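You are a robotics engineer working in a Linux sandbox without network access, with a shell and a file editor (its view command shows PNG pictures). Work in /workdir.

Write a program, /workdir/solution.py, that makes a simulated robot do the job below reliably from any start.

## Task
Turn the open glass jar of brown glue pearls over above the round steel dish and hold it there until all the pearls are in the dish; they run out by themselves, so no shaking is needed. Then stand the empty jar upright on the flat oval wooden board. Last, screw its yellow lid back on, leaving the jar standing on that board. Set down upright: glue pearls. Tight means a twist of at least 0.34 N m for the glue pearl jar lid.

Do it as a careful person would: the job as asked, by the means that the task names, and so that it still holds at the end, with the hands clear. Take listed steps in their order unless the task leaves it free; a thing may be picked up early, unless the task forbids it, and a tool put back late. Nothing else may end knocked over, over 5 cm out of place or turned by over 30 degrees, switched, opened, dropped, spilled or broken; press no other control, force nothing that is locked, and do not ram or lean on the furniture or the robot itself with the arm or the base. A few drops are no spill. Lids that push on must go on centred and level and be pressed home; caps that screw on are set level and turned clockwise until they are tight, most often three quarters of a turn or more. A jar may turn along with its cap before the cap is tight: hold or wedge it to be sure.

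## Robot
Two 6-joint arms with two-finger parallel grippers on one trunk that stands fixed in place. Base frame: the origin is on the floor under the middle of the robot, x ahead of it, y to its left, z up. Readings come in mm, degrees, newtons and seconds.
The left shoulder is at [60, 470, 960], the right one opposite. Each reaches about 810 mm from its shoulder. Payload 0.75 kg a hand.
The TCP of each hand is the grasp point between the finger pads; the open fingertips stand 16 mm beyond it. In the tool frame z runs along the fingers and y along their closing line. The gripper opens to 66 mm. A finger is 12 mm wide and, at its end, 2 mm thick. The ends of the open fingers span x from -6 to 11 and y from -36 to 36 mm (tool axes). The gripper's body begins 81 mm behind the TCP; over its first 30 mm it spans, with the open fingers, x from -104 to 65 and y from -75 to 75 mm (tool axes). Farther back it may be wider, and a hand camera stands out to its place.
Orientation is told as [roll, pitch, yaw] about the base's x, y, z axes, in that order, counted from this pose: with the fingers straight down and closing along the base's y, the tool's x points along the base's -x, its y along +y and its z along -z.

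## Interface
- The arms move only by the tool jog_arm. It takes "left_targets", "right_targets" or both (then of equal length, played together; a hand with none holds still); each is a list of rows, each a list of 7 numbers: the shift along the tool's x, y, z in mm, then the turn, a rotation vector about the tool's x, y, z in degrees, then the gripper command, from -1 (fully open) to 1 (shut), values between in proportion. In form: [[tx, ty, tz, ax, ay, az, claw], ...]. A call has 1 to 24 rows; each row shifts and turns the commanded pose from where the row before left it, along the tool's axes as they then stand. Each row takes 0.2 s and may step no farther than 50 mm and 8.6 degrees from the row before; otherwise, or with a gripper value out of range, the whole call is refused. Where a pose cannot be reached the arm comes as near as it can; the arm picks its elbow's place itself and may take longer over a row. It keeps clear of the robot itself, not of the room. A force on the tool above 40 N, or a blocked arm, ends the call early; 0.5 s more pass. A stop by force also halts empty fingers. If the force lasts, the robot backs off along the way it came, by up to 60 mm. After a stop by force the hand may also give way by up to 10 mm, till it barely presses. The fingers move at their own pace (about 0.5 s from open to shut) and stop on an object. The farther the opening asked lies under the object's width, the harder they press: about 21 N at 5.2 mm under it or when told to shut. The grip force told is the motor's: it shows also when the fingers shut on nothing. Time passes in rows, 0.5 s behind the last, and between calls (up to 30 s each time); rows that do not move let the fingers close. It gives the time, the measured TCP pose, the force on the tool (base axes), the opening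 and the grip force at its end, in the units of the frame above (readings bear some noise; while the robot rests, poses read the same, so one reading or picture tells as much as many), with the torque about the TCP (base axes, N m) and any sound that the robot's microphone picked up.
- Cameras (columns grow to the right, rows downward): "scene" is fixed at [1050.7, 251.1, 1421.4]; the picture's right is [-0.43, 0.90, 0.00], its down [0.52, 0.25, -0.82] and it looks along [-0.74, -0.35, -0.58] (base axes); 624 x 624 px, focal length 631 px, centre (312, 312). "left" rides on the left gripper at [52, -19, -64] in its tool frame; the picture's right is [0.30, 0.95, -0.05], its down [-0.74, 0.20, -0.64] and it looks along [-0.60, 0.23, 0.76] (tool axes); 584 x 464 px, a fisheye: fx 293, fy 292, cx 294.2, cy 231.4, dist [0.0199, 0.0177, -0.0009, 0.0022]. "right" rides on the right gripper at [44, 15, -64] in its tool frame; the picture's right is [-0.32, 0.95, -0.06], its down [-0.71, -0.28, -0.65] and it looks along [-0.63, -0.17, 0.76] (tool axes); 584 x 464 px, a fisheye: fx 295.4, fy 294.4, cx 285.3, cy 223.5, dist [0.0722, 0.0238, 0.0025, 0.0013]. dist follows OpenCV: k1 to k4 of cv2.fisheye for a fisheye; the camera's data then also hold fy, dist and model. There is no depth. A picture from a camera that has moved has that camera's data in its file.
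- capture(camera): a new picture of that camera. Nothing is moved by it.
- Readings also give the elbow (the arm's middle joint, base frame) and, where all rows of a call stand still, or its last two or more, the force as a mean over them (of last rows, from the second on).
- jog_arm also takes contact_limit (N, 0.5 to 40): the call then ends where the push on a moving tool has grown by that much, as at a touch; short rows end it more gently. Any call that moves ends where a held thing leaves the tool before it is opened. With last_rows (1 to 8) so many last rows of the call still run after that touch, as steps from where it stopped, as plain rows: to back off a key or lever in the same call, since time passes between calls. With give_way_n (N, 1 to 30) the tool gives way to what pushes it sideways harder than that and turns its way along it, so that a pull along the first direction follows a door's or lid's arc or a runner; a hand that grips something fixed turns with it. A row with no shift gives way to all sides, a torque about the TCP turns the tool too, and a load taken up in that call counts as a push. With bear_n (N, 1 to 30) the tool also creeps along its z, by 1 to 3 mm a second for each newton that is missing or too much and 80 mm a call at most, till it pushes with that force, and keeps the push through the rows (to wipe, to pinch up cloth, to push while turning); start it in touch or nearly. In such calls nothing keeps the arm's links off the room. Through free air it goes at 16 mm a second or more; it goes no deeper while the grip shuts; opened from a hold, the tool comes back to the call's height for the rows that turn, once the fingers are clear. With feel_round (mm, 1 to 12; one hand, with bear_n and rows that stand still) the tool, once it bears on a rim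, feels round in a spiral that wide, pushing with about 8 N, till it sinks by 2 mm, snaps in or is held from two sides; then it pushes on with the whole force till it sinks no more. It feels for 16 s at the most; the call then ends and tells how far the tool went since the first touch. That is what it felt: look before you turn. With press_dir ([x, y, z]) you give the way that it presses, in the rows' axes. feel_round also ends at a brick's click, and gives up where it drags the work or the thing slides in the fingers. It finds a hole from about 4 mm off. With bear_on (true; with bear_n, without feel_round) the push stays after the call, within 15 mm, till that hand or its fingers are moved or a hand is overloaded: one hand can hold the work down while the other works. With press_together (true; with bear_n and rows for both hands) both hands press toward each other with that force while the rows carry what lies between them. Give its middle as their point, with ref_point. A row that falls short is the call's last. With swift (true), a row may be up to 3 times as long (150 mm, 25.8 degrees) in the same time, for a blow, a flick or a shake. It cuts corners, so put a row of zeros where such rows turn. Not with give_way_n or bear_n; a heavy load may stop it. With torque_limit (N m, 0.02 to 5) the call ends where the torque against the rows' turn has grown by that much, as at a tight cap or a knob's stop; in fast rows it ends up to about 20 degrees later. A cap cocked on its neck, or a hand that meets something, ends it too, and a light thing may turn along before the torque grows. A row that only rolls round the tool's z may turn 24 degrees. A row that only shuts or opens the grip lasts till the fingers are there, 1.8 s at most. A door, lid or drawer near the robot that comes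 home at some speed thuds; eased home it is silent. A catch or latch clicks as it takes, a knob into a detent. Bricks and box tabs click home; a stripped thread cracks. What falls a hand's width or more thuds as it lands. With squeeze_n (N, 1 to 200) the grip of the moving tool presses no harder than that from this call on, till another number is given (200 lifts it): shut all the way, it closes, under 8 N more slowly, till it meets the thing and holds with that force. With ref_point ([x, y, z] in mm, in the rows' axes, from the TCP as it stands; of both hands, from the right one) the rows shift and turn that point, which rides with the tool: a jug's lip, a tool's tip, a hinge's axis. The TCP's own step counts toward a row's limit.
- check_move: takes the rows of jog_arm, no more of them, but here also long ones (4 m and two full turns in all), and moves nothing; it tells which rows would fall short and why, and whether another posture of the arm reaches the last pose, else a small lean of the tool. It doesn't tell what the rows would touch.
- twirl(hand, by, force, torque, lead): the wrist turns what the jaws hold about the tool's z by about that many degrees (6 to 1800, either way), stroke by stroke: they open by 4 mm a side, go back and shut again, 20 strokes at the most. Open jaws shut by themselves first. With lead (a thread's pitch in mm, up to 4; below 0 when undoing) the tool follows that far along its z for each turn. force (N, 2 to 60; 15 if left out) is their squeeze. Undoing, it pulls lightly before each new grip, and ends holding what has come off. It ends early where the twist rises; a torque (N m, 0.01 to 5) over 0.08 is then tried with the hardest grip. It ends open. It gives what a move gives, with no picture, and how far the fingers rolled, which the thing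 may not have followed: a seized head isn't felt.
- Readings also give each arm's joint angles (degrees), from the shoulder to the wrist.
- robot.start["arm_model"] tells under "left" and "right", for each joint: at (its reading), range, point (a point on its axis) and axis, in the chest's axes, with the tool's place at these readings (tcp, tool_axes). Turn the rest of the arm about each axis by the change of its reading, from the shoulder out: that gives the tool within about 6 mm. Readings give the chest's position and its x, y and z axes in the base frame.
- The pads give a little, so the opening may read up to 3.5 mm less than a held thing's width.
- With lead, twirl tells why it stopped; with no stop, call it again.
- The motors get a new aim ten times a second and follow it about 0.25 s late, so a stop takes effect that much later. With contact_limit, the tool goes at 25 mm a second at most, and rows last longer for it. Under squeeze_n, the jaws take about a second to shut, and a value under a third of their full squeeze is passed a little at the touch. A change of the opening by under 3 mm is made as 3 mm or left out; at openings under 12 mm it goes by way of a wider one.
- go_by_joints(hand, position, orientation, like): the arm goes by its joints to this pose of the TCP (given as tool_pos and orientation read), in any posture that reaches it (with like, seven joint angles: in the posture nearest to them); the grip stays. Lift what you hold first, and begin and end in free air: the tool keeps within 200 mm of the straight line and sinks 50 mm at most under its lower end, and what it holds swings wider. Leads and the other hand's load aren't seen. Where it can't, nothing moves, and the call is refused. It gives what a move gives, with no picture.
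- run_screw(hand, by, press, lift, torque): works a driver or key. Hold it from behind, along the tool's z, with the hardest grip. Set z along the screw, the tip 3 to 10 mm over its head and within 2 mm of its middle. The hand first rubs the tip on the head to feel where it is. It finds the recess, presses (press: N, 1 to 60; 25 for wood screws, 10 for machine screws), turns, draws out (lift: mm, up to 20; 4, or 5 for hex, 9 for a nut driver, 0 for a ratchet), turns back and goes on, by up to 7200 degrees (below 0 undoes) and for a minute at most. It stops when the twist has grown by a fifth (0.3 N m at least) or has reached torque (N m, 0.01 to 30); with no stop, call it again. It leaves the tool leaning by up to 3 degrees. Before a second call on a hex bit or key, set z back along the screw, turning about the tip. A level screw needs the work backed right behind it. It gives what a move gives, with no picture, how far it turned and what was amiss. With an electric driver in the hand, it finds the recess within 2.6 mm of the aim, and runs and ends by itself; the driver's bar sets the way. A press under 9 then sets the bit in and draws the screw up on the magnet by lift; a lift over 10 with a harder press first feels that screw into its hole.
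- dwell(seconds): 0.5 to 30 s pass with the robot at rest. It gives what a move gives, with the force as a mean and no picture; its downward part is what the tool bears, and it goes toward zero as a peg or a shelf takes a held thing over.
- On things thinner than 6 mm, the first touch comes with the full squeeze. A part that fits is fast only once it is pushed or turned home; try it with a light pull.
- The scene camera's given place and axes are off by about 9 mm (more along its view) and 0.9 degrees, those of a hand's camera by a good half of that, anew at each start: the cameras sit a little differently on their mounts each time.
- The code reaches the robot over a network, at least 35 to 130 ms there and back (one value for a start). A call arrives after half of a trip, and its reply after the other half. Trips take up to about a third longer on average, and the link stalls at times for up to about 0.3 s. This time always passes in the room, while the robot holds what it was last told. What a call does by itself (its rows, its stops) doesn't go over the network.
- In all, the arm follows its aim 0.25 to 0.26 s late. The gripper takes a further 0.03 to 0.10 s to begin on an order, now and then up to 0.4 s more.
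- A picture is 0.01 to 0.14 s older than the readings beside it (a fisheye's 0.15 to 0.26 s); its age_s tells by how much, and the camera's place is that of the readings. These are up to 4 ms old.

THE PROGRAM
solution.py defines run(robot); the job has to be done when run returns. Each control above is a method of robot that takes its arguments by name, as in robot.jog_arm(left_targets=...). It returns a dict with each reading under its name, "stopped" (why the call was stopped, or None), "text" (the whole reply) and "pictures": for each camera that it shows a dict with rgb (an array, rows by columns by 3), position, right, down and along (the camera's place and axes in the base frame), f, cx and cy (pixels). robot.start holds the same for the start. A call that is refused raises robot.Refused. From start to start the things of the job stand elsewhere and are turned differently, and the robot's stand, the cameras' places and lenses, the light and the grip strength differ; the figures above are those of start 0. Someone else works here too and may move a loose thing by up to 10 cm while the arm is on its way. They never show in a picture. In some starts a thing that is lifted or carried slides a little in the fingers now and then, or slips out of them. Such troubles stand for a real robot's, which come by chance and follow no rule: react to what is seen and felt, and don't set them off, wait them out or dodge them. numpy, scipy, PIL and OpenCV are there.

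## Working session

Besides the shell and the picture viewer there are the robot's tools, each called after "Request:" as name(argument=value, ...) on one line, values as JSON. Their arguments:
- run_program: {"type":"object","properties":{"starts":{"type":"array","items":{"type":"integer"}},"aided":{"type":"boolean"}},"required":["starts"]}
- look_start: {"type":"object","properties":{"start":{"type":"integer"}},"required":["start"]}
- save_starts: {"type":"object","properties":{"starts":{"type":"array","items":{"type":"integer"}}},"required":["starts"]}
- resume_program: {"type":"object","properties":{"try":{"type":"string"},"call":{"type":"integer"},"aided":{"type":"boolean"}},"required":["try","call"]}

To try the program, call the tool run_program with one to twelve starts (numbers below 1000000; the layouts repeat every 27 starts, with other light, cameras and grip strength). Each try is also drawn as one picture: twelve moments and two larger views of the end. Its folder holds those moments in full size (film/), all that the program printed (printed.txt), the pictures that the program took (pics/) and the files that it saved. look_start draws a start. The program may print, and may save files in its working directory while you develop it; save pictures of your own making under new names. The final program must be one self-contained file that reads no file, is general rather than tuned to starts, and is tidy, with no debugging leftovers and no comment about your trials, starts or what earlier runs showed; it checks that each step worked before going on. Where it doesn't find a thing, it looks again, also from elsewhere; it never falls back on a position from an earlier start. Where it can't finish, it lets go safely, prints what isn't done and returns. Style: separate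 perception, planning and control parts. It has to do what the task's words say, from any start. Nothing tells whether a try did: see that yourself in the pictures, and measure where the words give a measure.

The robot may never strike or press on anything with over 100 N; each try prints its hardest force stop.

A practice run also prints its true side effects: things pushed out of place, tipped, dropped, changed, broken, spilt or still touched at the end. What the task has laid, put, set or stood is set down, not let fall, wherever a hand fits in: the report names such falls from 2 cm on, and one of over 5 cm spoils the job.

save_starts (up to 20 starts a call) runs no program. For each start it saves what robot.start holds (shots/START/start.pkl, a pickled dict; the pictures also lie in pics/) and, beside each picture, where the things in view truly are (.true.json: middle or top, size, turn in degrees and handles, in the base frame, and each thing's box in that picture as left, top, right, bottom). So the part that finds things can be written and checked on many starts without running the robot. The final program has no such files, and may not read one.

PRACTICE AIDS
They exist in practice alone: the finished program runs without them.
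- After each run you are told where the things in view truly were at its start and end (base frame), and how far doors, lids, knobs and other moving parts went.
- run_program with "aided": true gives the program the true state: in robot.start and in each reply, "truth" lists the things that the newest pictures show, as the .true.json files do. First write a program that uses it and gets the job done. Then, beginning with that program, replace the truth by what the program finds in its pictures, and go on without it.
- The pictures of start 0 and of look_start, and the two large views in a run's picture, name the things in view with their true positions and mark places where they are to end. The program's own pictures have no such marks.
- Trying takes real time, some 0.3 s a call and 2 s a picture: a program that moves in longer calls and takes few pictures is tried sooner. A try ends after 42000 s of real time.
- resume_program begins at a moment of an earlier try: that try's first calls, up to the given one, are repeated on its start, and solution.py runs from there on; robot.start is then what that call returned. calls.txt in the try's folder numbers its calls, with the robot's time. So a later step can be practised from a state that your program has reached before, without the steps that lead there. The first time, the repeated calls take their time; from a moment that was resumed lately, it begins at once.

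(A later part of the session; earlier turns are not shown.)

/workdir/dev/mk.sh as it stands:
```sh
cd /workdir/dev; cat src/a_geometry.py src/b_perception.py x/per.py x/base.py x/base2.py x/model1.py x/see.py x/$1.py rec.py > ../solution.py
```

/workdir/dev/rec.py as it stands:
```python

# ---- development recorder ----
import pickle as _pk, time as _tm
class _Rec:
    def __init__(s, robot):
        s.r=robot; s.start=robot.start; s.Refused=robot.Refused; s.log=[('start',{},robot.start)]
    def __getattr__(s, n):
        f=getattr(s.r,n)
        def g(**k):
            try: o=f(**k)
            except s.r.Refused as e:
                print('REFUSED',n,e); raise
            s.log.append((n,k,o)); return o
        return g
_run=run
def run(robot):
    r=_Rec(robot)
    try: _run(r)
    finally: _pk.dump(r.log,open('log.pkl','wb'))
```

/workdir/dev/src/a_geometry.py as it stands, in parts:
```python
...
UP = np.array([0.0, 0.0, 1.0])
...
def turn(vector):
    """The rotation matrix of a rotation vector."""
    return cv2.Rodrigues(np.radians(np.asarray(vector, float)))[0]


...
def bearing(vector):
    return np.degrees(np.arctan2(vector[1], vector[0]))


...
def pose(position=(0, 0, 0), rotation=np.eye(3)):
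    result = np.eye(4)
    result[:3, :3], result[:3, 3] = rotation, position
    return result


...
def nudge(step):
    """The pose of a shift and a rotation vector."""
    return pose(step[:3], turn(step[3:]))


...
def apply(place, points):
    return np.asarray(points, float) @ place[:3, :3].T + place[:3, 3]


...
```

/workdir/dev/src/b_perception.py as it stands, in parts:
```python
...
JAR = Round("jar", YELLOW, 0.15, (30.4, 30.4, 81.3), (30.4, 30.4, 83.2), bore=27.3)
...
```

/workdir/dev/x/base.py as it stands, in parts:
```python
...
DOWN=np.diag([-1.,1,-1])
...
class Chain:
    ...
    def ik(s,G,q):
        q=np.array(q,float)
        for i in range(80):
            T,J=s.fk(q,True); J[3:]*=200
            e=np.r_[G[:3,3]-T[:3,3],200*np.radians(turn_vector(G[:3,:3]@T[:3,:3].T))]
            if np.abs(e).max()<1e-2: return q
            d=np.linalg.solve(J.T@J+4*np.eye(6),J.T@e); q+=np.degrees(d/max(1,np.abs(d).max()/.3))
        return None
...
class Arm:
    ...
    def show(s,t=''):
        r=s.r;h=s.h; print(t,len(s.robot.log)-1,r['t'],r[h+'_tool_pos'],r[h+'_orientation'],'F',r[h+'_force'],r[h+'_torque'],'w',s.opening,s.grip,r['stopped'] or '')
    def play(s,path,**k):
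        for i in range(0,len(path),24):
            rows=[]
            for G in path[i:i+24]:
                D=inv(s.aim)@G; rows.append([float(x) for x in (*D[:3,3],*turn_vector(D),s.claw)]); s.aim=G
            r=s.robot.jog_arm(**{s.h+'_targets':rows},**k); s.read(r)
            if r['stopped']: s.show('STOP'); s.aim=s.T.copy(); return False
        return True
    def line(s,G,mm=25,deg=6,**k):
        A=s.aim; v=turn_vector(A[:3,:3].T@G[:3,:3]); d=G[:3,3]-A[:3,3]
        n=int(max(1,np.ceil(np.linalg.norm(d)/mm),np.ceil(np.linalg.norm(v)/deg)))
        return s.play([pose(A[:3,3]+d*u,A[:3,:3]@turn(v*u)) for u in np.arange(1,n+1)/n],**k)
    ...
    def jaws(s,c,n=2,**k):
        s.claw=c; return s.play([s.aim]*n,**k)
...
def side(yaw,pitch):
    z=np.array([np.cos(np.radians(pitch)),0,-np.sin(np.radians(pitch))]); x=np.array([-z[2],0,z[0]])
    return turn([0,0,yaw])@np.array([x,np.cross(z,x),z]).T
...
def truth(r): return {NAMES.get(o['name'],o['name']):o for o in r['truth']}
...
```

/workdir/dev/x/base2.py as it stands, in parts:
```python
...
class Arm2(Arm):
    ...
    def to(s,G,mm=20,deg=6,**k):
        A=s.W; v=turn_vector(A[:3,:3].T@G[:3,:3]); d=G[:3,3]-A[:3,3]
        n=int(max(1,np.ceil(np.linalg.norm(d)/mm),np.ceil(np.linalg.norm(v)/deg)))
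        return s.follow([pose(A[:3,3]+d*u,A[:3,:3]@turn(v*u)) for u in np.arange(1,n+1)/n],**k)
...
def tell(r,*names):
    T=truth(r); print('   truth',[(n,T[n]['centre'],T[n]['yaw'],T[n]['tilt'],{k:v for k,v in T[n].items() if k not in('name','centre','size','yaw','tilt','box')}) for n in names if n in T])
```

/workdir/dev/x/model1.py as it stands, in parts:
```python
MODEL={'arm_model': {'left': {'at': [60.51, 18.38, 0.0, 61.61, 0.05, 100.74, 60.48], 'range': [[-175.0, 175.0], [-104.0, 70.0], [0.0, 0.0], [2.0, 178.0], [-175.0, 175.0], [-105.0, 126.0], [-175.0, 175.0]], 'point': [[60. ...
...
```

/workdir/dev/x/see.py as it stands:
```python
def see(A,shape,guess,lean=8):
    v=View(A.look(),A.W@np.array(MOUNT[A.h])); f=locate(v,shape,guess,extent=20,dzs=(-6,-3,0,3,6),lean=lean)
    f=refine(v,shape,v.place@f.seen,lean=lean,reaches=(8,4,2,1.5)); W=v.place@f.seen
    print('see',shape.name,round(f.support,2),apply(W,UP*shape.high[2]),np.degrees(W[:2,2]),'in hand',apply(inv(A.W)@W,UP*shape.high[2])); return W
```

View /workdir/tmp/m.jpg

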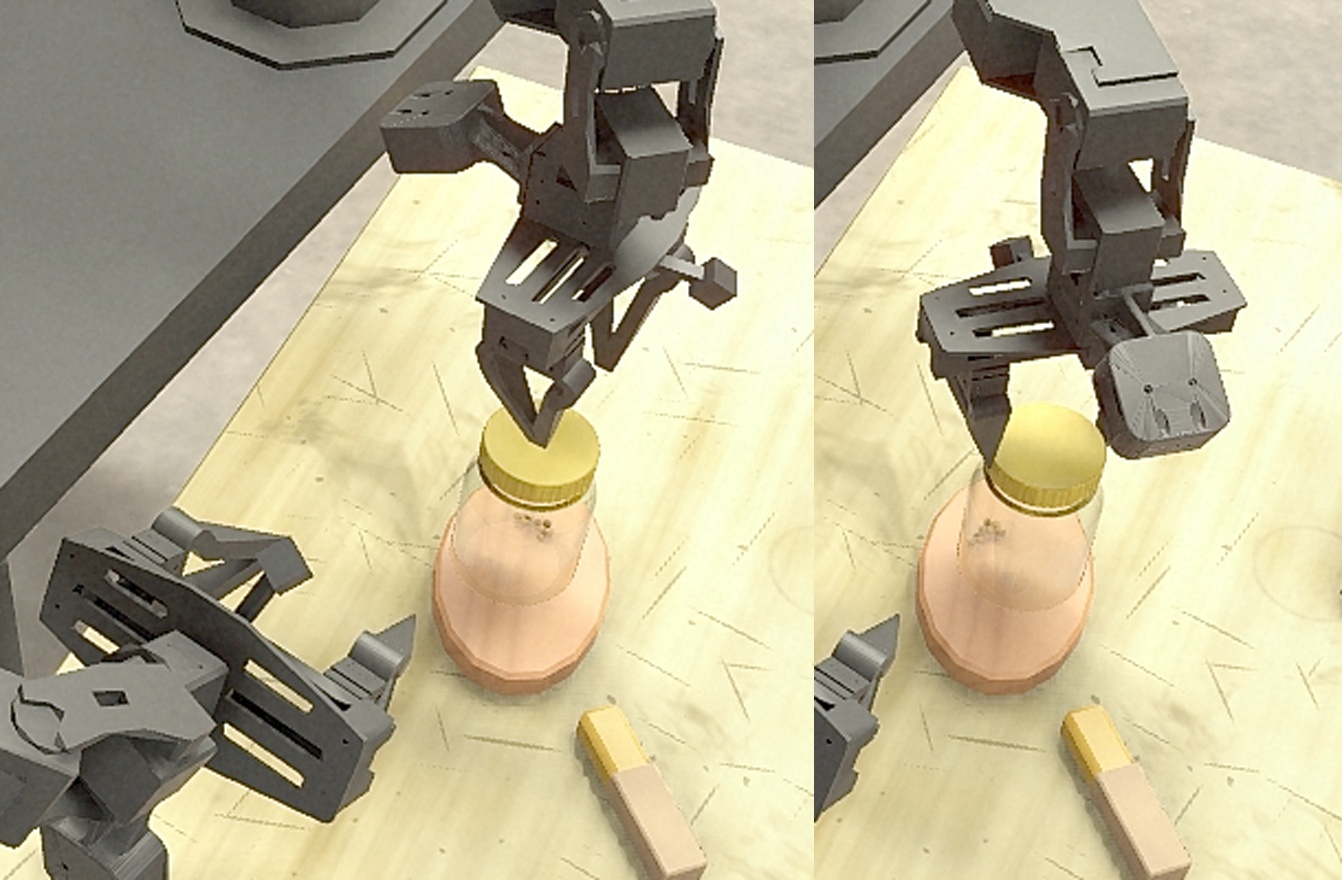

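```bash
cd /workdir/dev && cat > x/e7.py <<'E'
def run(robot):
    J=Arm2(robot,'right',1,MODEL); T=truth(robot.capture(camera='scene')); jar=np.array(T['jar']['centre']); yaw=bearing(J.W[:3,2]); R=side(yaw,15)
    for h in(92,88,85,82,79,76,73,70):
        jar=np.array(truth(J.r if h<92 else robot.capture(camera='scene'))['jar']['centre'])
        G=pose(np.r_[jar[:2],820+h],R)@pose([-4,0,-10]); J.to(G,mm=6); J.to(G); J.to(G)
        J.jaws(1,1,squeeze_n=8); J.show(f'h {h} {apply(J.W,[4,0,10])-[*jar[:2],820]}'); tell(J.r,'jar')
        J.jaws(1,2,squeeze_n=200); J.show(); tell(J.r,'jar'); see(J,JAR,pose(jar-UP*49),lean=.5); J.jaws(-1,1)
E
sh mk.sh e7
```

```text
(no output)
```

Request:
resume_program(try="008_start1", call=66, aided=true)

```text
start 1: the program ran to its end; ended at 131 s after 58 calls; force stops 0; side effects: pearl jar is still touched; picture: runs/011_start1/film.png
truly, at the start (base frame, mm): glue pearl jar middle [336.0, -169.0, 847.0], turned 7.0 degrees; screw dish middle [458.0, -232.0, 816.0], turned 113.0 degrees; oval beech plaque middle [453.0, 75.0, 809.0], turned 111.0 degrees; glue pearl jar lid middle [418.0, 257.0, 805.0], turned -52.0 degrees; turner wax stick middle [566.0, -13.0, 808.0], turned 142.0 degrees
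truly, at the end (base frame, mm): glue pearl jar middle [423.0, 87.0, 869.0], turned 11.0 degrees; screw dish middle [458.0, -232.0, 816.0], turned 113.0 degrees; oval beech plaque middle [451.0, 75.0, 809.0], turned 111.0 degrees; turner wax stick middle [566.0, -13.0, 808.0], turned 142.0 degrees; glue pearl jar lid middle [418.0, 257.0, 805.0], turned -52.0 degrees; crepe rubber cleaning stick middle [625.0, 268.0, 815.0], turned 96.0 degrees
r', [440.0, 85.0, 869.0], 11.0, 0, {'foot_top_z': [820.0, 918.0]})]
see jar 0.85 [443.18  83.83 905.73] [-0.21  2.45] in hand [ 5.91 -0.31  9.36]
h 82 [-3.57  1.54 82.57] 27 104.3 [421.4, 83.2, 896.1] [13.3, 73.3, -79.8] F [-11.1, -11.3, 3.9] [-0.29, -0.14, -0.26] w 63.8 6.7 
   truth [('jar', [433.0, 87.0, 869.0], 12.0, 0, {'foot_top_z': [820.0, 918.0]})]
 28 105.4 [421.7, 83.6, 896.7] [13.3, 73.4, -79.8] F [-5.4, -9.3, 3.3] [0.13, 0.0, 0.28] w 62.3 21.2 
   truth [('jar', [433.0, 87.0, 869.0], 11.0, 0, {'foot_top_z': [820.0, 918.0]})]
see jar 0.82 [436.5   86.12 905.75] [0.   2.61] in hand [ 6.23 -0.17  8.52]
h 79 [ 0.25 -0.31 79.86] 34 110.3 [418.0, 83.5, 893.6] [15.4, 73.5, -78.4] F [-3.1, -6.1, 2.9] [0.06, 0.03, 0.02] w 65.7 6.2 
   truth [('jar', [430.0, 87.0, 869.0], 11.0, 0, {'foot_top_z': [820.0, 918.0]})]
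 35 111.3 [417.9, 83.5, 893.6] [15.4, 73.5, -78.5] F [-3.0, -7.3, 3.3] [0.09, -0.05, -0.01] w 65.4 21.8 
   truth [('jar', [430.0, 87.0, 869.0], 11.0, 0, {'foot_top_z': [820.0, 918.0]})]
see jar 0.79 [433.05  86.58 905.41] [0.38 2.1 ] in hand [ 9.35 -0.09  8.45]
h 76 [ 0.23 -0.12 79.6 ] 41 116.2 [413.9, 83.7, 893.4] [15.7, 73.8, -78.1] F [-0.9, -3.5, 8.4] [0.24, -0.25, 0.05] w 66.1 6.1 
   truth [('jar', [426.0, 87.0, 869.0], 11.0, 0, {'foot_top_z': [820.0, 918.0]})]
 42 117.2 [413.8, 83.6, 893.3] [15.7, 73.8, -78.0] F [1.4, -0.9, 9.1] [0.0, -0.18, -0.12] w 65.7 20.9 
   truth [('jar', [426.0, 87.0, 869.0], 11.0, 0, {'foot_top_z': [820.0, 918.0]})]
see jar 0.79 [429.08  86.22 905.63] [0.16 2.1 ] in hand [9.77 0.05 7.88]
h 73 [ 2.05 -0.31 79.56] 48 122.3 [412.6, 83.6, 893.4] [16.5, 74.2, -77.6] F [13.7, 10.3, 13.5] [0.01, -0.2, -0.4] w 66.1 6.1 
   truth [('jar', [425.0, 87.0, 869.0], 11.0, 0, {'foot_top_z': [820.0, 918.0]})]
 49 123.3 [412.3, 83.4, 893.3] [16.8, 74.3, -77.4] F [18.3, 12.8, 14.2] [0.03, -0.34, 0.16] w 65.7 21.8 
   truth [('jar', [424.0, 87.0, 869.0], 11.0, 0, {'foot_top_z': [820.0, 918.0]})]
see jar 0.76 [427.72  85.97 905.85] [0.11 1.95] in hand [10.08  0.03  7.94]
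h 70 [ 3.38 -0.31 79.23] 55 128.6 [410.9, 83.6, 893.1] [16.7, 74.3, -77.4] F [0.5, -7.4, 27.2] [0.34, -0.41, -0.32] w 66.1 6.7 
   truth [('jar', [423.0, 87.0, 869.0], 11.0, 0, {'foot_top_z': [820.0, 918.0]})]
 56 129.6 [410.8, 83.6, 893.0] [16.7, 74.3, -77.4] F [6.8, -5.0, 25.0] [0.6, -0.29, 0.15] w 66.1 22.2 
   truth [('jar', [423.0, 87.0, 869.0], 11.0, 0, {'foot_top_z': [820.0, 918.0]})]
see jar 0.75 [426.28  86.29 905.79] [0.36 2.06] in hand [10.35  0.07  7.97]
```

```bash
cd /workdir/runs && cat $(ls -d 0* | tail -1)/printed.txt
```

```text
h 92 [-2.58  0.47 89.74] 6 86.5 [436.6, 80.3, 903.0] [15.3, 72.9, -78.4] F [1.2, -0.4, -0.1] [0.1, -0.04, 0.16] w 57.8 6.5 
   truth [('jar', [448.0, 85.0, 869.0], 12.0, 0, {'foot_top_z': [820.0, 918.0]})]
 7 87.5 [436.4, 80.6, 903.2] [15.5, 72.9, -78.2] F [3.0, -0.7, -0.5] [0.17, 0.04, 0.4] w 56.6 21.4 
   truth [('jar', [448.0, 85.0, 869.0], 12.0, 0, {'foot_top_z': [820.0, 918.0]})]
see jar 0.72 [451.23  85.24 904.48] [0.51 1.66] in hand [-0.87 -0.2  12.86]
h 88 [ 0.04  0.28 88.23] 13 92.6 [433.0, 82.2, 901.6] [15.0, 73.4, -79.1] F [7.4, 7.1, 0.2] [-0.05, -0.02, -0.25] w 58.5 6.3 
   truth [('jar', [445.0, 85.0, 869.0], 12.0, 0, {'foot_top_z': [820.0, 918.0]})]
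 14 93.6 [432.5, 82.5, 901.9] [15.3, 73.4, -78.8] F [12.8, 11.6, 0.6] [0.05, 0.03, 0.26] w 57.8 21.5 
   truth [('jar', [444.0, 85.0, 869.0], 12.0, 0, {'foot_top_z': [820.0, 918.0]})]
see jar 0.78 [447.44  85.22 904.94] [0.2 2.2] in hand [ 0.45 -0.06 10.58]
h 85 [-0.63 -1.09 83.71] 20 98.4 [428.2, 80.8, 897.2] [11.7, 73.7, -82.3] F [7.1, 6.0, -0.3] [0.34, 0.12, 0.27] w 62.3 6.4 
   truth [('jar', [440.0, 85.0, 869.0], 11.0, 0, {'foot_top_z': [820.0, 918.0]})]
 21 99.4 [428.3, 80.8, 897.2] [11.7, 73.7, -82.3] F [6.7, 5.4, 0.0] [0.26, 0.08, 0.26] w 61.9 21.4 
   truth [('jar', [440.0, 85.0, 869.0], 11.0, 0, {'foot_top_z': [820.0, 918.0]})]
see jar 0.85 [443.18  83.83 905.73] [-0.21  2.45] in hand [ 5.91 -0.31  9.36]
h 82 [-3.57  1.54 82.57] 27 104.3 [421.4, 83.2, 896.1] [13.3, 73.3, -79.8] F [-11.1, -11.3, 3.9] [-0.29, -0.14, -0.26] w 63.8 6.7 
   truth [('jar', [433.0, 87.0, 869.0], 12.0, 0, {'foot_top_z': [820.0, 918.0]})]
 28 105.4 [421.7, 83.6, 896.7] [13.3, 73.4, -79.8] F [-5.4, -9.3, 3.3] [0.13, 0.0, 0.28] w 62.3 21.2 
   truth [('jar', [433.0, 87.0, 869.0], 11.0, 0, {'foot_top_z': [820.0, 918.0]})]
see jar 0.82 [436.5   86.12 905.75] [0.   2.61] in hand [ 6.23 -0.17  8.52]
h 79 [ 0.25 -0.31 79.86] 34 110.3 [418.0, 83.5, 893.6] [15.4, 73.5, -78.4] F [-3.1, -6.1, 2.9] [0.06, 0.03, 0.02] w 65.7 6.2 
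   truth [('jar', [430.0, 87.0, 869.0], 11.0, 0, {'foot_top_z': [820.0, 918.0]})]
 35 111.3 [417.9, 83.5, 893.6] [15.4, 73.5, -78.5] F [-3.0, -7.3, 3.3] [0.09, -0.05, -0.01] w 65.4 21.8 
   truth [('jar', [430.0, 87.0, 869.0], 11.0, 0, {'foot_top_z': [820.0, 918.0]})]
see jar 0.79 [433.05  86.58 905.41] [0.38 2.1 ] in hand [ 9.35 -0.09  8.45]
h 76 [ 0.23 -0.12 79.6 ] 41 116.2 [413.9, 83.7, 893.4] [15.7, 73.8, -78.1] F [-0.9, -3.5, 8.4] [0.24, -0.25, 0.05] w 66.1 6.1 
   truth [('jar', [426.0, 87.0, 869.0], 11.0, 0, {'foot_top_z': [820.0, 918.0]})]
 42 117.2 [413.8, 83.6, 893.3] [15.7, 73.8, -78.0] F [1.4, -0.9, 9.1] [0.0, -0.18, -0.12] w 65.7 20.9 
   truth [('jar', [426.0, 87.0, 869.0], 11.0, 0, {'foot_top_z': [820.0, 918.0]})]
see jar 0.79 [429.08  86.22 905.63] [0.16 2.1 ] in hand [9.77 0.05 7.88]
h 73 [ 2.05 -0.31 79.56] 48 122.3 [412.6, 83.6, 893.4] [16.5, 74.2, -77.6] F [13.7, 10.3, 13.5] [0.01, -0.2, -0.4] w 66.1 6.1 
   truth [('jar', [425.0, 87.0, 869.0], 11.0, 0, {'foot_top_z': [820.0, 918.0]})]
 49 123.3 [412.3, 83.4, 893.3] [16.8, 74.3, -77.4] F [18.3, 12.8, 14.2] [0.03, -0.34, 0.16] w 65.7 21.8 
   truth [('jar', [424.0, 87.0, 869.0], 11.0, 0, {'foot_top_z': [820.0, 918.0]})]
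see jar 0.76 [427.72  85.97 905.85] [0.11 1.95] in hand [10.08  0.03  7.94]
h 70 [ 3.38 -0.31 79.23] 55 128.6 [410.9, 83.6, 893.1] [16.7, 74.3, -77.4] F [0.5, -7.4, 27.2] [0.34, -0.41, -0.32] w 66.1 6.7 
   truth [('jar', [423.0, 87.0, 869.0], 11.0, 0, {'foot_top_z': [820.0, 918.0]})]
 56 129.6 [410.8, 83.6, 893.0] [16.7, 74.3, -77.4] F [6.8, -5.0, 25.0] [0.6, -0.29, 0.15] w 66.1 22.2 
   truth [('jar', [423.0, 87.0, 869.0], 11.0, 0, {'foot_top_z': [820.0, 918.0]})]
see jar 0.75 [426.28  86.29 905.79] [0.36 2.06] in hand [10.35  0.07  7.97]
```

```bash
cd /workdir/runs && cat 006_start1/printed.txt | cut -c1-130 | head -70
```

```text
after move [ 0.11  0.55  0.19 -0.48  0.08 -0.  ]
[ 0.16  0.47  0.22 -0.48  0.12  0.05]
[ 0.16  0.47  0.22 -0.48  0.12  0.05]
[ 0.16  0.47  0.22 -0.48  0.12  0.05]
[ 0.06  0.15 -0.1   0.1   0.1   0.1 ] [-0.16 -0.47 -0.22  0.48 -0.12 -0.05]
[ 0.12  0.3  -0.2   0.2   0.2   0.2 ] [-0.15 -0.15 -0.16  0.5   0.2  -0.03]
[ 0.18  0.45 -0.3   0.3   0.3   0.3 ] [-0.03 -0.1  -0.22  0.5   0.21  0.09]
[ 0.24  0.6  -0.4   0.4   0.4   0.4 ] [ 0.01 -0.11 -0.21  0.5   0.2   0.12]
[ 0.3   0.75 -0.5   0.5   0.5   0.5 ] [ 0.07 -0.04 -0.15  0.51  0.17  0.18]
[ 0.36  0.9  -0.6   0.6   0.6   0.6 ] [ 0.12  0.08 -0.15  0.92  0.24  0.26]
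[ 0.42  1.05 -0.7   0.7   0.7   0.7 ] [ 0.17  0.08 -0.13  0.92  0.22  0.21]
[ 0.48  1.2  -0.8   0.8   0.8   0.8 ] [ 0.24  0.2  -0.2   0.93  0.26  0.78]
[ 0.54  1.35 -0.9   0.9   0.9   0.9 ] [ 0.32  0.19 -0.17  0.93  0.24  0.86]
[ 0.6  1.5 -1.   1.   1.   1. ] [ 0.35  0.76 -0.47  1.28  0.96  0.84]
[ 0.54  1.35 -0.9   0.9   0.9   0.9 ] [ 0.35  0.76 -0.55  1.28  1.03  0.85]
[ 0.48  1.2  -0.8   0.8   0.8   0.8 ] [ 0.35  0.84 -0.66  1.16  0.67  0.86]
[ 0.42  1.05 -0.7   0.7   0.7   0.7 ] [ 0.35  0.84 -0.66  1.16  0.67  0.86]
[ 0.36  0.9  -0.6   0.6   0.6   0.6 ] [ 0.31  0.84 -0.66  1.05  0.69  0.44]
[ 0.3   0.75 -0.5   0.5   0.5   0.5 ] [ 0.31  0.79 -0.62  1.05  0.7   0.33]
[ 0.24  0.6  -0.4   0.4   0.4   0.4 ] [ 0.28  0.83 -0.69  0.94  0.73  0.23]
[ 0.18  0.45 -0.3   0.3   0.3   0.3 ] [ 0.16  0.83 -0.68  0.94  0.73  0.1 ]
[ 0.12  0.3  -0.2   0.2   0.2   0.2 ] [ 0.07  0.78 -0.59  0.53  0.49  0.09]
[ 0.06  0.15 -0.1   0.1   0.1   0.1 ] [ 0.07  0.79 -0.61  0.53  0.5   0.08]
[ 0.  0.  0. -0.  0.  0.] [-0.08  0.76 -0.28  0.52  0.1  -0.17]
[-0.06 -0.15  0.1  -0.1  -0.1  -0.1 ] [-0.12  0.78 -0.31  0.52  0.11 -0.22]
[-0.12 -0.3   0.2  -0.2  -0.2  -0.2 ] [-0.14  0.81 -0.35  0.12  0.14 -0.16]
[-0.18 -0.45  0.3  -0.3  -0.3  -0.3 ] [-0.15  0.8  -0.33  0.12  0.13 -0.17]
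[-0.24 -0.6   0.4  -0.4  -0.4  -0.4 ] [-0.24  0.81 -0.33  0.12  0.12 -0.16]
[-0.3  -0.75  0.5  -0.5  -0.5  -0.5 ] [-0.26  0.81 -0.13 -0.09 -0.17 -0.64]
[-0.36 -0.9   0.6  -0.6  -0.6  -0.6 ] [-0.4   0.77 -0.13 -0.09 -0.14 -0.78]
[-0.42 -1.05  0.7  -0.7  -0.7  -0.7 ] [-0.39  0.67 -0.07 -0.3  -0.2  -0.84]
[-0.48 -1.2   0.8  -0.8  -0.8  -0.8 ] [-0.45  0.39  0.2  -0.3  -0.19 -0.79]
[-0.54 -1.35  0.9  -0.9  -0.9  -0.9 ] [-0.65 -0.08  1.07 -0.41 -1.08 -0.97]
[-0.6 -1.5  1.  -1.  -1.  -1. ] [-0.74 -0.09  1.06 -0.41 -1.07 -1.06]
[-0.66 -1.65  1.1  -1.1  -1.1  -1.1 ] [-0.91 -0.13  1.06 -0.41 -1.03 -1.33]
[-0.72 -1.8   1.2  -1.2  -1.2  -1.2 ] [-0.89 -0.2   1.12 -0.61 -1.12 -1.27]
[-0.66 -1.65  1.1  -1.1  -1.1  -1.1 ] [-0.89 -0.2   1.12 -0.61 -1.12 -1.27]
[-0.6 -1.5  1.  -1.  -1.  -1. ] [-0.84 -0.2   1.13 -0.61 -1.12 -1.12]
[-0.54 -1.35  0.9  -0.9  -0.9  -0.9 ] [-0.82 -0.21  1.14 -0.61 -1.12 -1.1 ]
[-0.48 -1.2   0.8  -0.8  -0.8  -0.8 ] [-0.82 -0.21  1.14 -0.61 -1.12 -1.1 ]
[-0.42 -1.05  0.7  -0.7  -0.7  -0.7 ] [-0.7  -0.19  1.06 -0.61 -0.76 -0.98]
[-0.36 -0.9   0.6  -0.6  -0.6  -0.6 ] [-0.67 -0.21  0.95 -0.3  -0.63 -0.91]
[-0.3  -0.75  0.5  -0.5  -0.5  -0.5 ] [-0.67 -0.16  0.75 -0.3  -0.49 -0.92]
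[-0.24 -0.6   0.4  -0.4  -0.4  -0.4 ] [-0.54 -0.16  0.72 -0.3  -0.46 -0.78]
[-0.18 -0.45  0.3  -0.3  -0.3  -0.3 ] [-0.5  -0.16  0.73 -0.3  -0.46 -0.75]
[-0.12 -0.3   0.2  -0.2  -0.2  -0.2 ] [-0.46 -0.18  0.24 -0.   -0.16 -0.76]
[-0.06 -0.15  0.1  -0.1  -0.1  -0.1 ] [-0.34 -0.13  0.19 -0.   -0.16 -0.64]
[ 0.  0.  0. -0.  0.  0.] [-0.25 -0.13 -0.2   0.1   0.12 -0.06]
[ 0.06  0.15 -0.1   0.1   0.1   0.1 ] [-0.04 -0.24 -0.08  0.1   0.11  0.14]
[ 0.12  0.3  -0.2   0.2   0.2   0.2 ] [ 0.04 -0.23 -0.09  0.1   0.12  0.22]
[ 0.18  0.45 -0.3   0.3   0.3   0.3 ] [ 0.06 -0.13 -0.21  0.71  0.22  0.14]
[ 0.24  0.6  -0.4   0.4   0.4   0.4 ] [ 0.03  0.04 -0.26  0.72  0.4   0.11]
[ 0.3   0.75 -0.5   0.5   0.5   0.5 ] [ 0.07  0.05 -0.22  0.72  0.34  0.15]
[ 0.36  0.9  -0.6   0.6   0.6   0.6 ] [ 0.16  0.05 -0.17  0.72  0.5   0.24]
[ 0.42  1.05 -0.7   0.7   0.7   0.7 ] [ 0.28  0.14 -0.15  0.73  0.48  0.35]
[ 0.48  1.2  -0.8   0.8   0.8   0.8 ] [ 0.34  0.51 -0.49  1.06  0.94  0.67]
[ 0.54  1.35 -0.9   0.9   0.9   0.9 ] [ 0.34  0.51 -0.49  1.06  0.94  0.67]
[ 0.6  1.5 -1.   1.   1.   1. ] [ 0.29  0.7  -0.55  1.16  0.9   0.6 ]
vertical
[414.75 143.31 940.56] [415.3 145.4 946.2] [ 0.29  0.91 -0.39 -0.15  0.13  0.38]
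[414.75 143.31 938.56] [415.9 144.5 944.4] [ 0.26  0.7  -0.01 -0.15 -0.04  0.34]
[414.75 143.31 936.56] [416.5 143.5 943.9] [ 0.21  0.82  0.08 -0.14  0.14  0.3 ]
[414.75 143.31 934.56] [416.6 143.5 942.2] [ 0.22  0.83  0.13 -0.14  0.09  0.31]
[414.75 143.31 932.56] [416.3 143.5 939.7] [ 0.2   0.86 -0.02 -0.14  0.21  0.28]
[414.75 143.31 930.56] [415.9 143.9 937.6] [ 0.2   0.9  -0.11 -0.14  0.16  0.29]
[414.75 143.31 928.56] [415.6 144.  935.7] [ 0.19  0.97 -0.21 -0.14  0.18  0.28]
[414.75 143.31 926.56] [415.6 143.3 933.7] [ 0.12  0.95 -0.18 -0.14  0.27  0.22]
```

```bash
cd /workdir/dev && cat > x/e8.py <<'E'
def run(robot):
    A=Arm(robot,'left'); G=pose([420,150,950],turn([0,0,-40])@DOWN); A.line(G)
    def sh(t):
        e=Rotation.from_matrix(A.aim[:3,:3]@DOWN).as_euler('xyz',degrees=True); print(t,A.aim[:3,3],e,A.r['left_tool_pos'],A.r['left_orientation'],A.q,A.ch.ik(A.aim,A.q)-A.ch.ik(A.T,A.q))
    for name,d,n in(('rz',[0,0,0,0,0,.2],14),('y',[0,.3,0,0,0,0],14),('ry',[0,0,0,0,.2,0],14),('z',[0,0,.3,0,0,0],14)):
        for i in range(n): A.play([A.aim@nudge(np.array(d,float))]); sh(name)
    print(A.r['text'])
E
sh mk.sh e8
```

```text
(no output)
```

Request:
run_program(starts=[1], aided=true)

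```text
start 1: the program ran to its end; ended at 48 s after 57 calls; force stops 0; side effects: none; picture: runs/012_start1/film.png
truly, at the start (base frame, mm): glue pearl jar middle [336.0, -169.0, 847.0], turned 7.0 degrees; screw dish middle [458.0, -232.0, 816.0], turned 113.0 degrees; oval beech plaque middle [453.0, 75.0, 809.0], turned 111.0 degrees; glue pearl jar lid middle [418.0, 257.0, 805.0], turned -52.0 degrees; turner wax stick middle [566.0, -13.0, 808.0], turned 142.0 degrees
truly, at the end (base frame, mm): glue pearl jar middle [336.0, -169.0, 847.0], turned 7.0 degrees; screw dish middle [458.0, -232.0, 816.0], turned 113.0 degrees; oval beech plaque middle [453.0, 75.0, 809.0], turned 111.0 degrees; glue pearl jar lid middle [418.0, 257.0, 805.0], turned -52.0 degrees; turner wax stick middle [566.0, -13.0, 808.0], turned 142.0 degrees; crepe rubber cleaning stick middle [625.0, 268.0, 815.0], turned 96.0 degrees
 70.8  0.4 83.8 -1.9] [ 0.22  0.49 -0.18 -0.5  -0.03  0.27]
z [422.81 153.12 948.8 ] [  0.    2.8 -42.8] [422.3, 153.7, 952.3] [-0.5, 2.5, -42.8] [41.  27.9 70.8  0.4 83.8 -1.9] [ 0.22  0.49 -0.13 -0.5  -0.08  0.27]
z [422.8  153.13 948.5 ] [  0.    2.8 -42.8] [422.3, 153.7, 952.3] [-0.5, 2.5, -42.8] [41.  27.9 70.8  0.4 83.8 -1.9] [ 0.22  0.5  -0.09 -0.5  -0.13  0.27]
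z [422.79 153.14 948.2 ] [  0.    2.8 -42.8] [422.3, 153.8, 952.3] [-0.5, 2.5, -42.8] [41.  27.9 70.8  0.4 83.8 -1.9] [ 0.23  0.52 -0.07 -0.5  -0.17  0.28]
z [422.78 153.15 947.9 ] [  0.    2.8 -42.8] [422.3, 153.8, 952.3] [-0.5, 2.5, -42.8] [41.  27.9 70.8  0.4 83.8 -1.9] [ 0.23  0.53 -0.02 -0.5  -0.23  0.28]
z [422.77 153.16 947.6 ] [  0.    2.8 -42.8] [422.3, 153.8, 952.3] [-0.5, 2.5, -42.8] [41.  27.9 70.8  0.4 83.8 -1.9] [ 0.23  0.54  0.02 -0.5  -0.28  0.28]
z [422.76 153.17 947.3 ] [  0.    2.8 -42.8] [422.3, 153.7, 952.3] [-0.5, 2.5, -42.8] [41.  27.9 70.8  0.4 83.8 -1.9] [ 0.22  0.53  0.09 -0.5  -0.34  0.27]
z [422.75 153.18 947.  ] [  0.    2.8 -42.8] [422.3, 153.7, 952.3] [-0.5, 2.5, -42.8] [41.  27.9 70.8  0.4 83.8 -1.9] [ 0.22  0.54  0.14 -0.5  -0.39  0.27]
z [422.74 153.19 946.7 ] [  0.    2.8 -42.8] [422.8, 153.3, 952.2] [-0.4, 2.2, -42.8] [41.  27.9 70.8  0.4 83.5 -1.9] [ 0.18  0.64  0.03 -0.41 -0.08  0.23]
z [422.72 153.2  946.4 ] [  0.    2.8 -42.8] [422.8, 153.3, 952.2] [-0.4, 2.2, -42.8] [41.  27.9 70.9  0.4 83.5 -1.9] [ 0.18  0.64  0.07 -0.41 -0.13  0.23]
z [422.71 153.21 946.1 ] [  0.    2.8 -42.8] [422.8, 153.3, 952.2] [-0.4, 2.2, -42.8] [41.  27.9 70.9  0.4 83.5 -1.9] [ 0.18  0.65  0.12 -0.41 -0.18  0.23]
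z [422.7  153.22 945.81] [  0.    2.8 -42.8] [422.8, 153.3, 952.2] [-0.4, 2.2, -42.8] [41.  27.9 70.9  0.4 83.5 -1.9] [ 0.18  0.66  0.16 -0.41 -0.24  0.23]
t: 47.7
left_tool_pos: [422.8, 153.3, 952.2]
left_orientation: [-0.4, 2.2, -42.8]
left_force: [3.0, -2.9, 5.4]
left_torque: [0.3, 0.21, -0.04]
left_opening: 66.1
left_grasp_force: 0.1
left_joint angles: [41.0, 27.9, 0.0, 70.9, 0.4, 83.5, -1.9]
left_elbow: [205.7, 343.2, 1197.0]
right_tool_pos: [264.4, -120.3, 1123.6]
right_orientation: [-0.7, 0.3, 0.0]
right_force: [-0.4, 0.4, 0.8]
right_torque: [-0.11, 0.06, 0.01]
right_opening: 66.1
right_grasp_force: 0.0
right_joint angles: [59.7, 11.7, 0.0, 62.5, 0.0, 106.6, 59.7]
right_elbow: [120.1, -366.8, 1242.1]
left joints allow a turn about the tool's z of: [170.0, -170.0]
chest position: [0.1, -0.0, 960.1]
chest axes: [[1.0, 0.0, 0.0], [0.0, 1.0, 0.0], [0.0, 0.0, 1.0]]
```

```bash
cd /workdir/runs && cat $(ls -d 0* | tail -1)/printed.txt | head -56
```

```text
rz [420. 150. 950.] [  0.    0.  -40.2] [420.3, 149.2, 954.2] [-0.4, -0.3, -39.9] [41.5 26.1 73.3  0.4 80.3  1.5] [ 0.11  0.22  0.45 -0.4  -0.36 -0.12]
rz [420. 150. 950.] [  0.    0.  -40.4] [420.7, 149.1, 953.1] [-0.3, -0.5, -40.2] [41.5 26.1 73.6  0.3 79.9  1.3] [ 0.09  0.24  0.2  -0.29  0.06 -0.06]
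rz [420. 150. 950.] [  0.    0.  -40.6] [419.9, 149.6, 951.3] [-0.3, -0.3, -40.2] [41.5 26.1 73.9  0.3 79.7  1.3] [ 0.08  0.23 -0.13 -0.3   0.2  -0.27]
rz [420. 150. 950.] [  0.    0.  -40.8] [419.5, 149.3, 951.2] [-0.4, -0.3, -40.7] [41.5 26.1 73.9  0.4 79.7  0.7] [ 0.06  0.25 -0.17 -0.4   0.23  0.03]
rz [420. 150. 950.] [  0.   0. -41.] [419.5, 149.4, 951.2] [-0.4, -0.3, -40.7] [41.5 26.1 73.9  0.4 79.7  0.7] [ 0.07  0.26 -0.19 -0.4   0.24 -0.16]
rz [420. 150. 950.] [  0.    0.  -41.2] [419.7, 149.6, 951.2] [-0.3, -0.3, -41.0] [41.5 26.1 73.9  0.3 79.7  0.4] [ 0.06  0.25 -0.18 -0.3   0.23 -0.08]
rz [420. 150. 950.] [  0.    0.  -41.4] [419.7, 149.6, 951.2] [-0.3, -0.3, -41.0] [41.5 26.1 73.9  0.3 79.7  0.4] [ 0.06  0.25 -0.18 -0.3   0.23 -0.28]
rz [420. 150. 950.] [  0.    0.  -41.6] [419.4, 149.3, 951.2] [-0.4, -0.3, -41.5] [41.5 26.1 73.9  0.4 79.8 -0.1] [ 0.06  0.26 -0.19 -0.41  0.23  0.03]
rz [420. 150. 950.] [  0.    0.  -41.8] [419.4, 149.3, 951.2] [-0.4, -0.3, -41.5] [41.5 26.1 73.9  0.4 79.8 -0.1] [ 0.06  0.26 -0.19 -0.41  0.23 -0.17]
rz [420. 150. 950.] [  0.   0. -42.] [419.7, 149.6, 951.2] [-0.3, -0.3, -41.7] [41.5 26.1 73.9  0.3 79.8 -0.3] [ 0.07  0.25 -0.18 -0.31  0.23 -0.18]
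rz [420. 150. 950.] [  0.    0.  -42.2] [419.7, 149.6, 951.2] [-0.3, -0.3, -41.7] [41.5 26.1 73.9  0.3 79.8 -0.3] [ 0.07  0.25 -0.18 -0.31  0.23 -0.38]
rz [420. 150. 950.] [  0.    0.  -42.4] [419.4, 149.3, 951.2] [-0.4, -0.3, -42.2] [41.5 26.1 73.9  0.5 79.8 -0.8] [ 0.06  0.25 -0.18 -0.41  0.23 -0.07]
rz [420. 150. 950.] [  0.    0.  -42.6] [419.6, 149.6, 951.2] [-0.4, -0.3, -42.3] [41.5 26.1 73.9  0.4 79.8 -0.9] [ 0.1   0.26 -0.2  -0.41  0.23 -0.13]
rz [420. 150. 950.] [  0.    0.  -42.8] [419.6, 149.6, 951.2] [-0.3, -0.3, -42.4] [41.5 26.1 73.9  0.4 79.8 -1. ] [ 0.06  0.27 -0.2  -0.31  0.23 -0.29]
y [420.2  150.22 950.  ] [  0.    0.  -42.8] [419.6, 149.6, 951.2] [-0.3, -0.3, -42.5] [41.5 26.1 73.9  0.4 79.8 -1.1] [ 0.02  0.27 -0.2  -0.31  0.23 -0.22]
y [420.41 150.44 950.  ] [  0.    0.  -42.8] [419.6, 149.6, 951.2] [-0.3, -0.3, -42.5] [41.5 26.1 73.9  0.4 79.8 -1.1] [-0.01  0.27 -0.2  -0.31  0.23 -0.26]
y [420.61 150.66 950.  ] [  0.    0.  -42.8] [419.6, 149.6, 951.2] [-0.3, -0.3, -42.5] [41.5 26.1 73.9  0.4 79.8 -1.1] [-0.05  0.27 -0.21 -0.31  0.23 -0.29]
y [420.82 150.88 950.  ] [  0.    0.  -42.8] [419.6, 149.6, 951.2] [-0.3, -0.3, -42.6] [41.5 26.1 73.9  0.4 79.8 -1.2] [-0.08  0.27 -0.21 -0.31  0.23 -0.23]
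y [421.02 151.1  950.  ] [  0.    0.  -42.8] [419.6, 149.6, 951.2] [-0.3, -0.3, -42.6] [41.5 26.1 73.9  0.4 79.8 -1.2] [-0.12  0.27 -0.21 -0.31  0.23 -0.26]
y [421.22 151.32 950.  ] [  0.    0.  -42.8] [420.0, 150.0, 951.2] [-0.3, -0.3, -42.7] [41.5 26.1 73.9  0.4 79.8 -1.3] [-0.09  0.26 -0.2  -0.31  0.23 -0.13]
y [421.43 151.54 950.  ] [  0.    0.  -42.8] [420.4, 150.5, 951.3] [-0.3, -0.3, -42.7] [41.4 26.1 73.9  0.4 79.8 -1.4] [-0.05  0.28 -0.2  -0.31  0.22 -0.09]
y [421.63 151.76 950.  ] [  0.    0.  -42.8] [420.4, 150.5, 951.3] [-0.3, -0.3, -42.7] [41.4 26.1 73.9  0.4 79.8 -1.4] [-0.08  0.28 -0.2  -0.31  0.22 -0.13]
y [421.83 151.98 950.  ] [  0.    0.  -42.8] [420.8, 151.0, 951.3] [-0.3, -0.3, -42.7] [41.3 26.1 73.9  0.4 79.8 -1.5] [-0.04  0.29 -0.22 -0.31  0.22 -0.09]
y [422.04 152.2  950.  ] [  0.    0.  -42.8] [420.8, 151.0, 951.3] [-0.3, -0.3, -42.7] [41.3 26.1 73.9  0.4 79.8 -1.5] [-0.08  0.29 -0.22 -0.31  0.22 -0.12]
y [422.24 152.42 950.  ] [  0.    0.  -42.8] [420.8, 151.0, 951.3] [-0.3, -0.3, -42.7] [41.3 26.1 73.9  0.4 79.8 -1.5] [-0.11  0.29 -0.22 -0.31  0.22 -0.16]
y [422.45 152.64 950.  ] [  0.    0.  -42.8] [420.8, 151.0, 951.3] [-0.3, -0.3, -42.7] [41.3 26.1 73.9  0.4 79.8 -1.5] [-0.15  0.29 -0.22 -0.31  0.23 -0.19]
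y [422.65 152.86 950.  ] [  0.    0.  -42.8] [421.5, 151.7, 951.3] [-0.3, -0.3, -42.7] [41.2 26.1 73.9  0.4 79.8 -1.6] [-0.07  0.28 -0.21 -0.31  0.22 -0.11]
y [422.85 153.08 950.  ] [  0.    0.  -42.8] [421.6, 151.7, 951.3] [-0.3, -0.3, -42.7] [41.2 26.1 73.9  0.4 79.8 -1.6] [-0.09  0.27 -0.18 -0.31  0.21 -0.14]
ry [422.85 153.08 950.  ] [  0.    0.2 -42.8] [421.6, 151.7, 951.3] [-0.3, -0.3, -42.7] [41.2 26.1 73.9  0.4 79.8 -1.6] [-0.09  0.41 -0.42 -0.32  0.5  -0.13]
ry [422.85 153.08 950.  ] [  0.    0.4 -42.8] [421.2, 153.0, 953.2] [-0.4, 0.2, -42.7] [41.1 26.1 73.5  0.4 80.6 -1.7] [ 0.03  0.5  -0.19 -0.41 -0.12 -0.  ]
ry [422.85 153.08 950.  ] [  0.    0.6 -42.8] [421.1, 153.0, 953.3] [-0.4, 0.2, -42.7] [41.1 26.1 73.5  0.4 80.6 -1.7] [ 0.03  0.67 -0.45 -0.42  0.17 -0.01]
ry [422.85 153.08 950.  ] [  0.    0.8 -42.8] [421.5, 153.5, 953.3] [-0.4, 0.2, -42.7] [41.  26.1 73.5  0.4 80.6 -1.8] [ 0.1   0.82 -0.69 -0.42  0.46  0.07]
ry [422.85 153.08 950.  ] [ -0.    1.  -42.8] [421.7, 154.1, 952.8] [-0.4, 0.6, -42.8] [41.  26.4 73.2  0.4 81.  -1.9] [ 0.17  0.7  -0.6  -0.42  0.29  0.24]
ry [422.85 153.08 950.  ] [ -0.    1.2 -42.8] [421.7, 154.1, 952.8] [-0.4, 0.6, -42.8] [41.  26.4 73.2  0.4 81.1 -1.9] [ 0.17  0.85 -0.85 -0.42  0.58  0.24]
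ry [422.85 153.08 950.  ] [  0.    1.4 -42.8] [422.1, 153.7, 952.5] [-0.4, 0.9, -42.8] [41.  26.7 72.7  0.4 81.6 -1.9] [ 0.17  0.65 -0.57 -0.42  0.41  0.23]
ry [422.85 153.08 950.  ] [  0.    1.6 -42.8] [422.5, 153.5, 953.2] [-0.4, 1.2, -42.8] [41.  27.  72.1  0.4 82.1 -1.9] [ 0.18  0.51 -0.21 -0.41  0.09  0.24]
ry [422.85 153.08 950.  ] [  0.    1.8 -42.8] [422.5, 153.5, 953.3] [-0.4, 1.2, -42.8] [41.  27.  72.   0.4 82.2 -1.9] [ 0.18  0.66 -0.44 -0.42  0.36  0.24]
ry [422.85 153.08 950.  ] [ -0.    2.  -42.8] [422.1, 153.9, 953.8] [-0.4, 1.6, -42.8] [41.  27.2 71.7  0.4 82.8 -1.9] [ 0.18  0.65 -0.33 -0.41  0.07  0.24]
ry [422.85 153.08 950.  ] [  0.    2.2 -42.8] [422.1, 153.9, 953.8] [-0.4, 1.6, -42.8] [41.  27.2 71.7  0.4 82.8 -1.9] [ 0.19  0.8  -0.57 -0.41  0.36  0.24]
ry [422.85 153.08 950.  ] [ -0.    2.4 -42.8] [422.6, 153.4, 952.9] [-0.4, 2.0, -42.8] [41.  27.6 71.2  0.4 83.3 -1.9] [ 0.18  0.47 -0.21 -0.41  0.12  0.23]
ry [422.85 153.08 950.  ] [ -0.    2.6 -42.8] [422.6, 153.4, 952.9] [-0.4, 2.0, -42.8] [41.  27.6 71.1  0.4 83.3 -1.9] [ 0.18  0.62 -0.46 -0.41  0.42  0.23]
ry [422.85 153.08 950.  ] [  0.    2.8 -42.8] [422.1, 153.8, 953.3] [-0.5, 2.4, -42.8] [41.  27.8 70.8  0.4 83.8 -1.9] [ 0.21  0.62 -0.38 -0.51  0.14  0.27]
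z [422.84 153.09 949.7 ] [  0.    2.8 -42.8] [422.1, 153.8, 953.3] [-0.5, 2.4, -42.8] [41.  27.8 70.8  0.4 83.8 -1.9] [ 0.21  0.63 -0.33 -0.51  0.08  0.27]
z [422.83 153.1  949.4 ] [  0.    2.8 -42.8] [422.3, 153.7, 952.3] [-0.5, 2.5, -42.8] [41.  27.9 70.8  0.4 83.8 -1.9] [ 0.22  0.48 -0.23 -0.5   0.03  0.27]
z [422.82 153.11 949.1 ] [  0.    2.8 -42.8] [422.3, 153.7, 952.3] [-0.5, 2.5, -42.8] [41.  27.9 70.8  0.4 83.8 -1.9] [ 0.22  0.49 -0.18 -0.5  -0.03  0.27]
z [422.81 153.12 948.8 ] [  0.    2.8 -42.8] [422.3, 153.7, 952.3] [-0.5, 2.5, -42.8] [41.  27.9 70.8  0.4 83.8 -1.9] [ 0.22  0.49 -0.13 -0.5  -0.08  0.27]
z [422.8  153.13 948.5 ] [  0.    2.8 -42.8] [422.3, 153.7, 952.3] [-0.5, 2.5, -42.8] [41.  27.9 70.8  0.4 83.8 -1.9] [ 0.22  0.5  -0.09 -0.5  -0.13  0.27]
z [422.79 153.14 948.2 ] [  0.    2.8 -42.8] [422.3, 153.8, 952.3] [-0.5, 2.5, -42.8] [41.  27.9 70.8  0.4 83.8 -1.9] [ 0.23  0.52 -0.07 -0.5  -0.17  0.28]
z [422.78 153.15 947.9 ] [  0.    2.8 -42.8] [422.3, 153.8, 952.3] [-0.5, 2.5, -42.8] [41.  27.9 70.8  0.4 83.8 -1.9] [ 0.23  0.53 -0.02 -0.5  -0.23  0.28]
z [422.77 153.16 947.6 ] [  0.    2.8 -42.8] [422.3, 153.8, 952.3] [-0.5, 2.5, -42.8] [41.  27.9 70.8  0.4 83.8 -1.9] [ 0.23  0.54  0.02 -0.5  -0.28  0.28]
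z [422.76 153.17 947.3 ] [  0.    2.8 -42.8] [422.3, 153.7, 952.3] [-0.5, 2.5, -42.8] [41.  27.9 70.8  0.4 83.8 -1.9] [ 0.22  0.53  0.09 -0.5  -0.34  0.27]
z [422.75 153.18 947.  ] [  0.    2.8 -42.8] [422.3, 153.7, 952.3] [-0.5, 2.5, -42.8] [41.  27.9 70.8  0.4 83.8 -1.9] [ 0.22  0.54  0.14 -0.5  -0.39  0.27]
z [422.74 153.19 946.7 ] [  0.    2.8 -42.8] [422.8, 153.3, 952.2] [-0.4, 2.2, -42.8] [41.  27.9 70.8  0.4 83.5 -1.9] [ 0.18  0.64  0.03 -0.41 -0.08  0.23]
z [422.72 153.2  946.4 ] [  0.    2.8 -42.8] [422.8, 153.3, 952.2] [-0.4, 2.2, -42.8] [41.  27.9 70.9  0.4 83.5 -1.9] [ 0.18  0.64  0.07 -0.41 -0.13  0.23]
z [422.71 153.21 946.1 ] [  0.    2.8 -42.8] [422.8, 153.3, 952.2] [-0.4, 2.2, -42.8] [41.  27.9 70.9  0.4 83.5 -1.9] [ 0.18  0.65  0.12 -0.41 -0.18  0.23]
z [422.7  153.22 945.81] [  0.    2.8 -42.8] [422.8, 153.3, 952.2] [-0.4, 2.2, -42.8] [41.  27.9 70.9  0.4 83.5 -1.9] [ 0.18  0.66  0.16 -0.41 -0.24  0.23]
```

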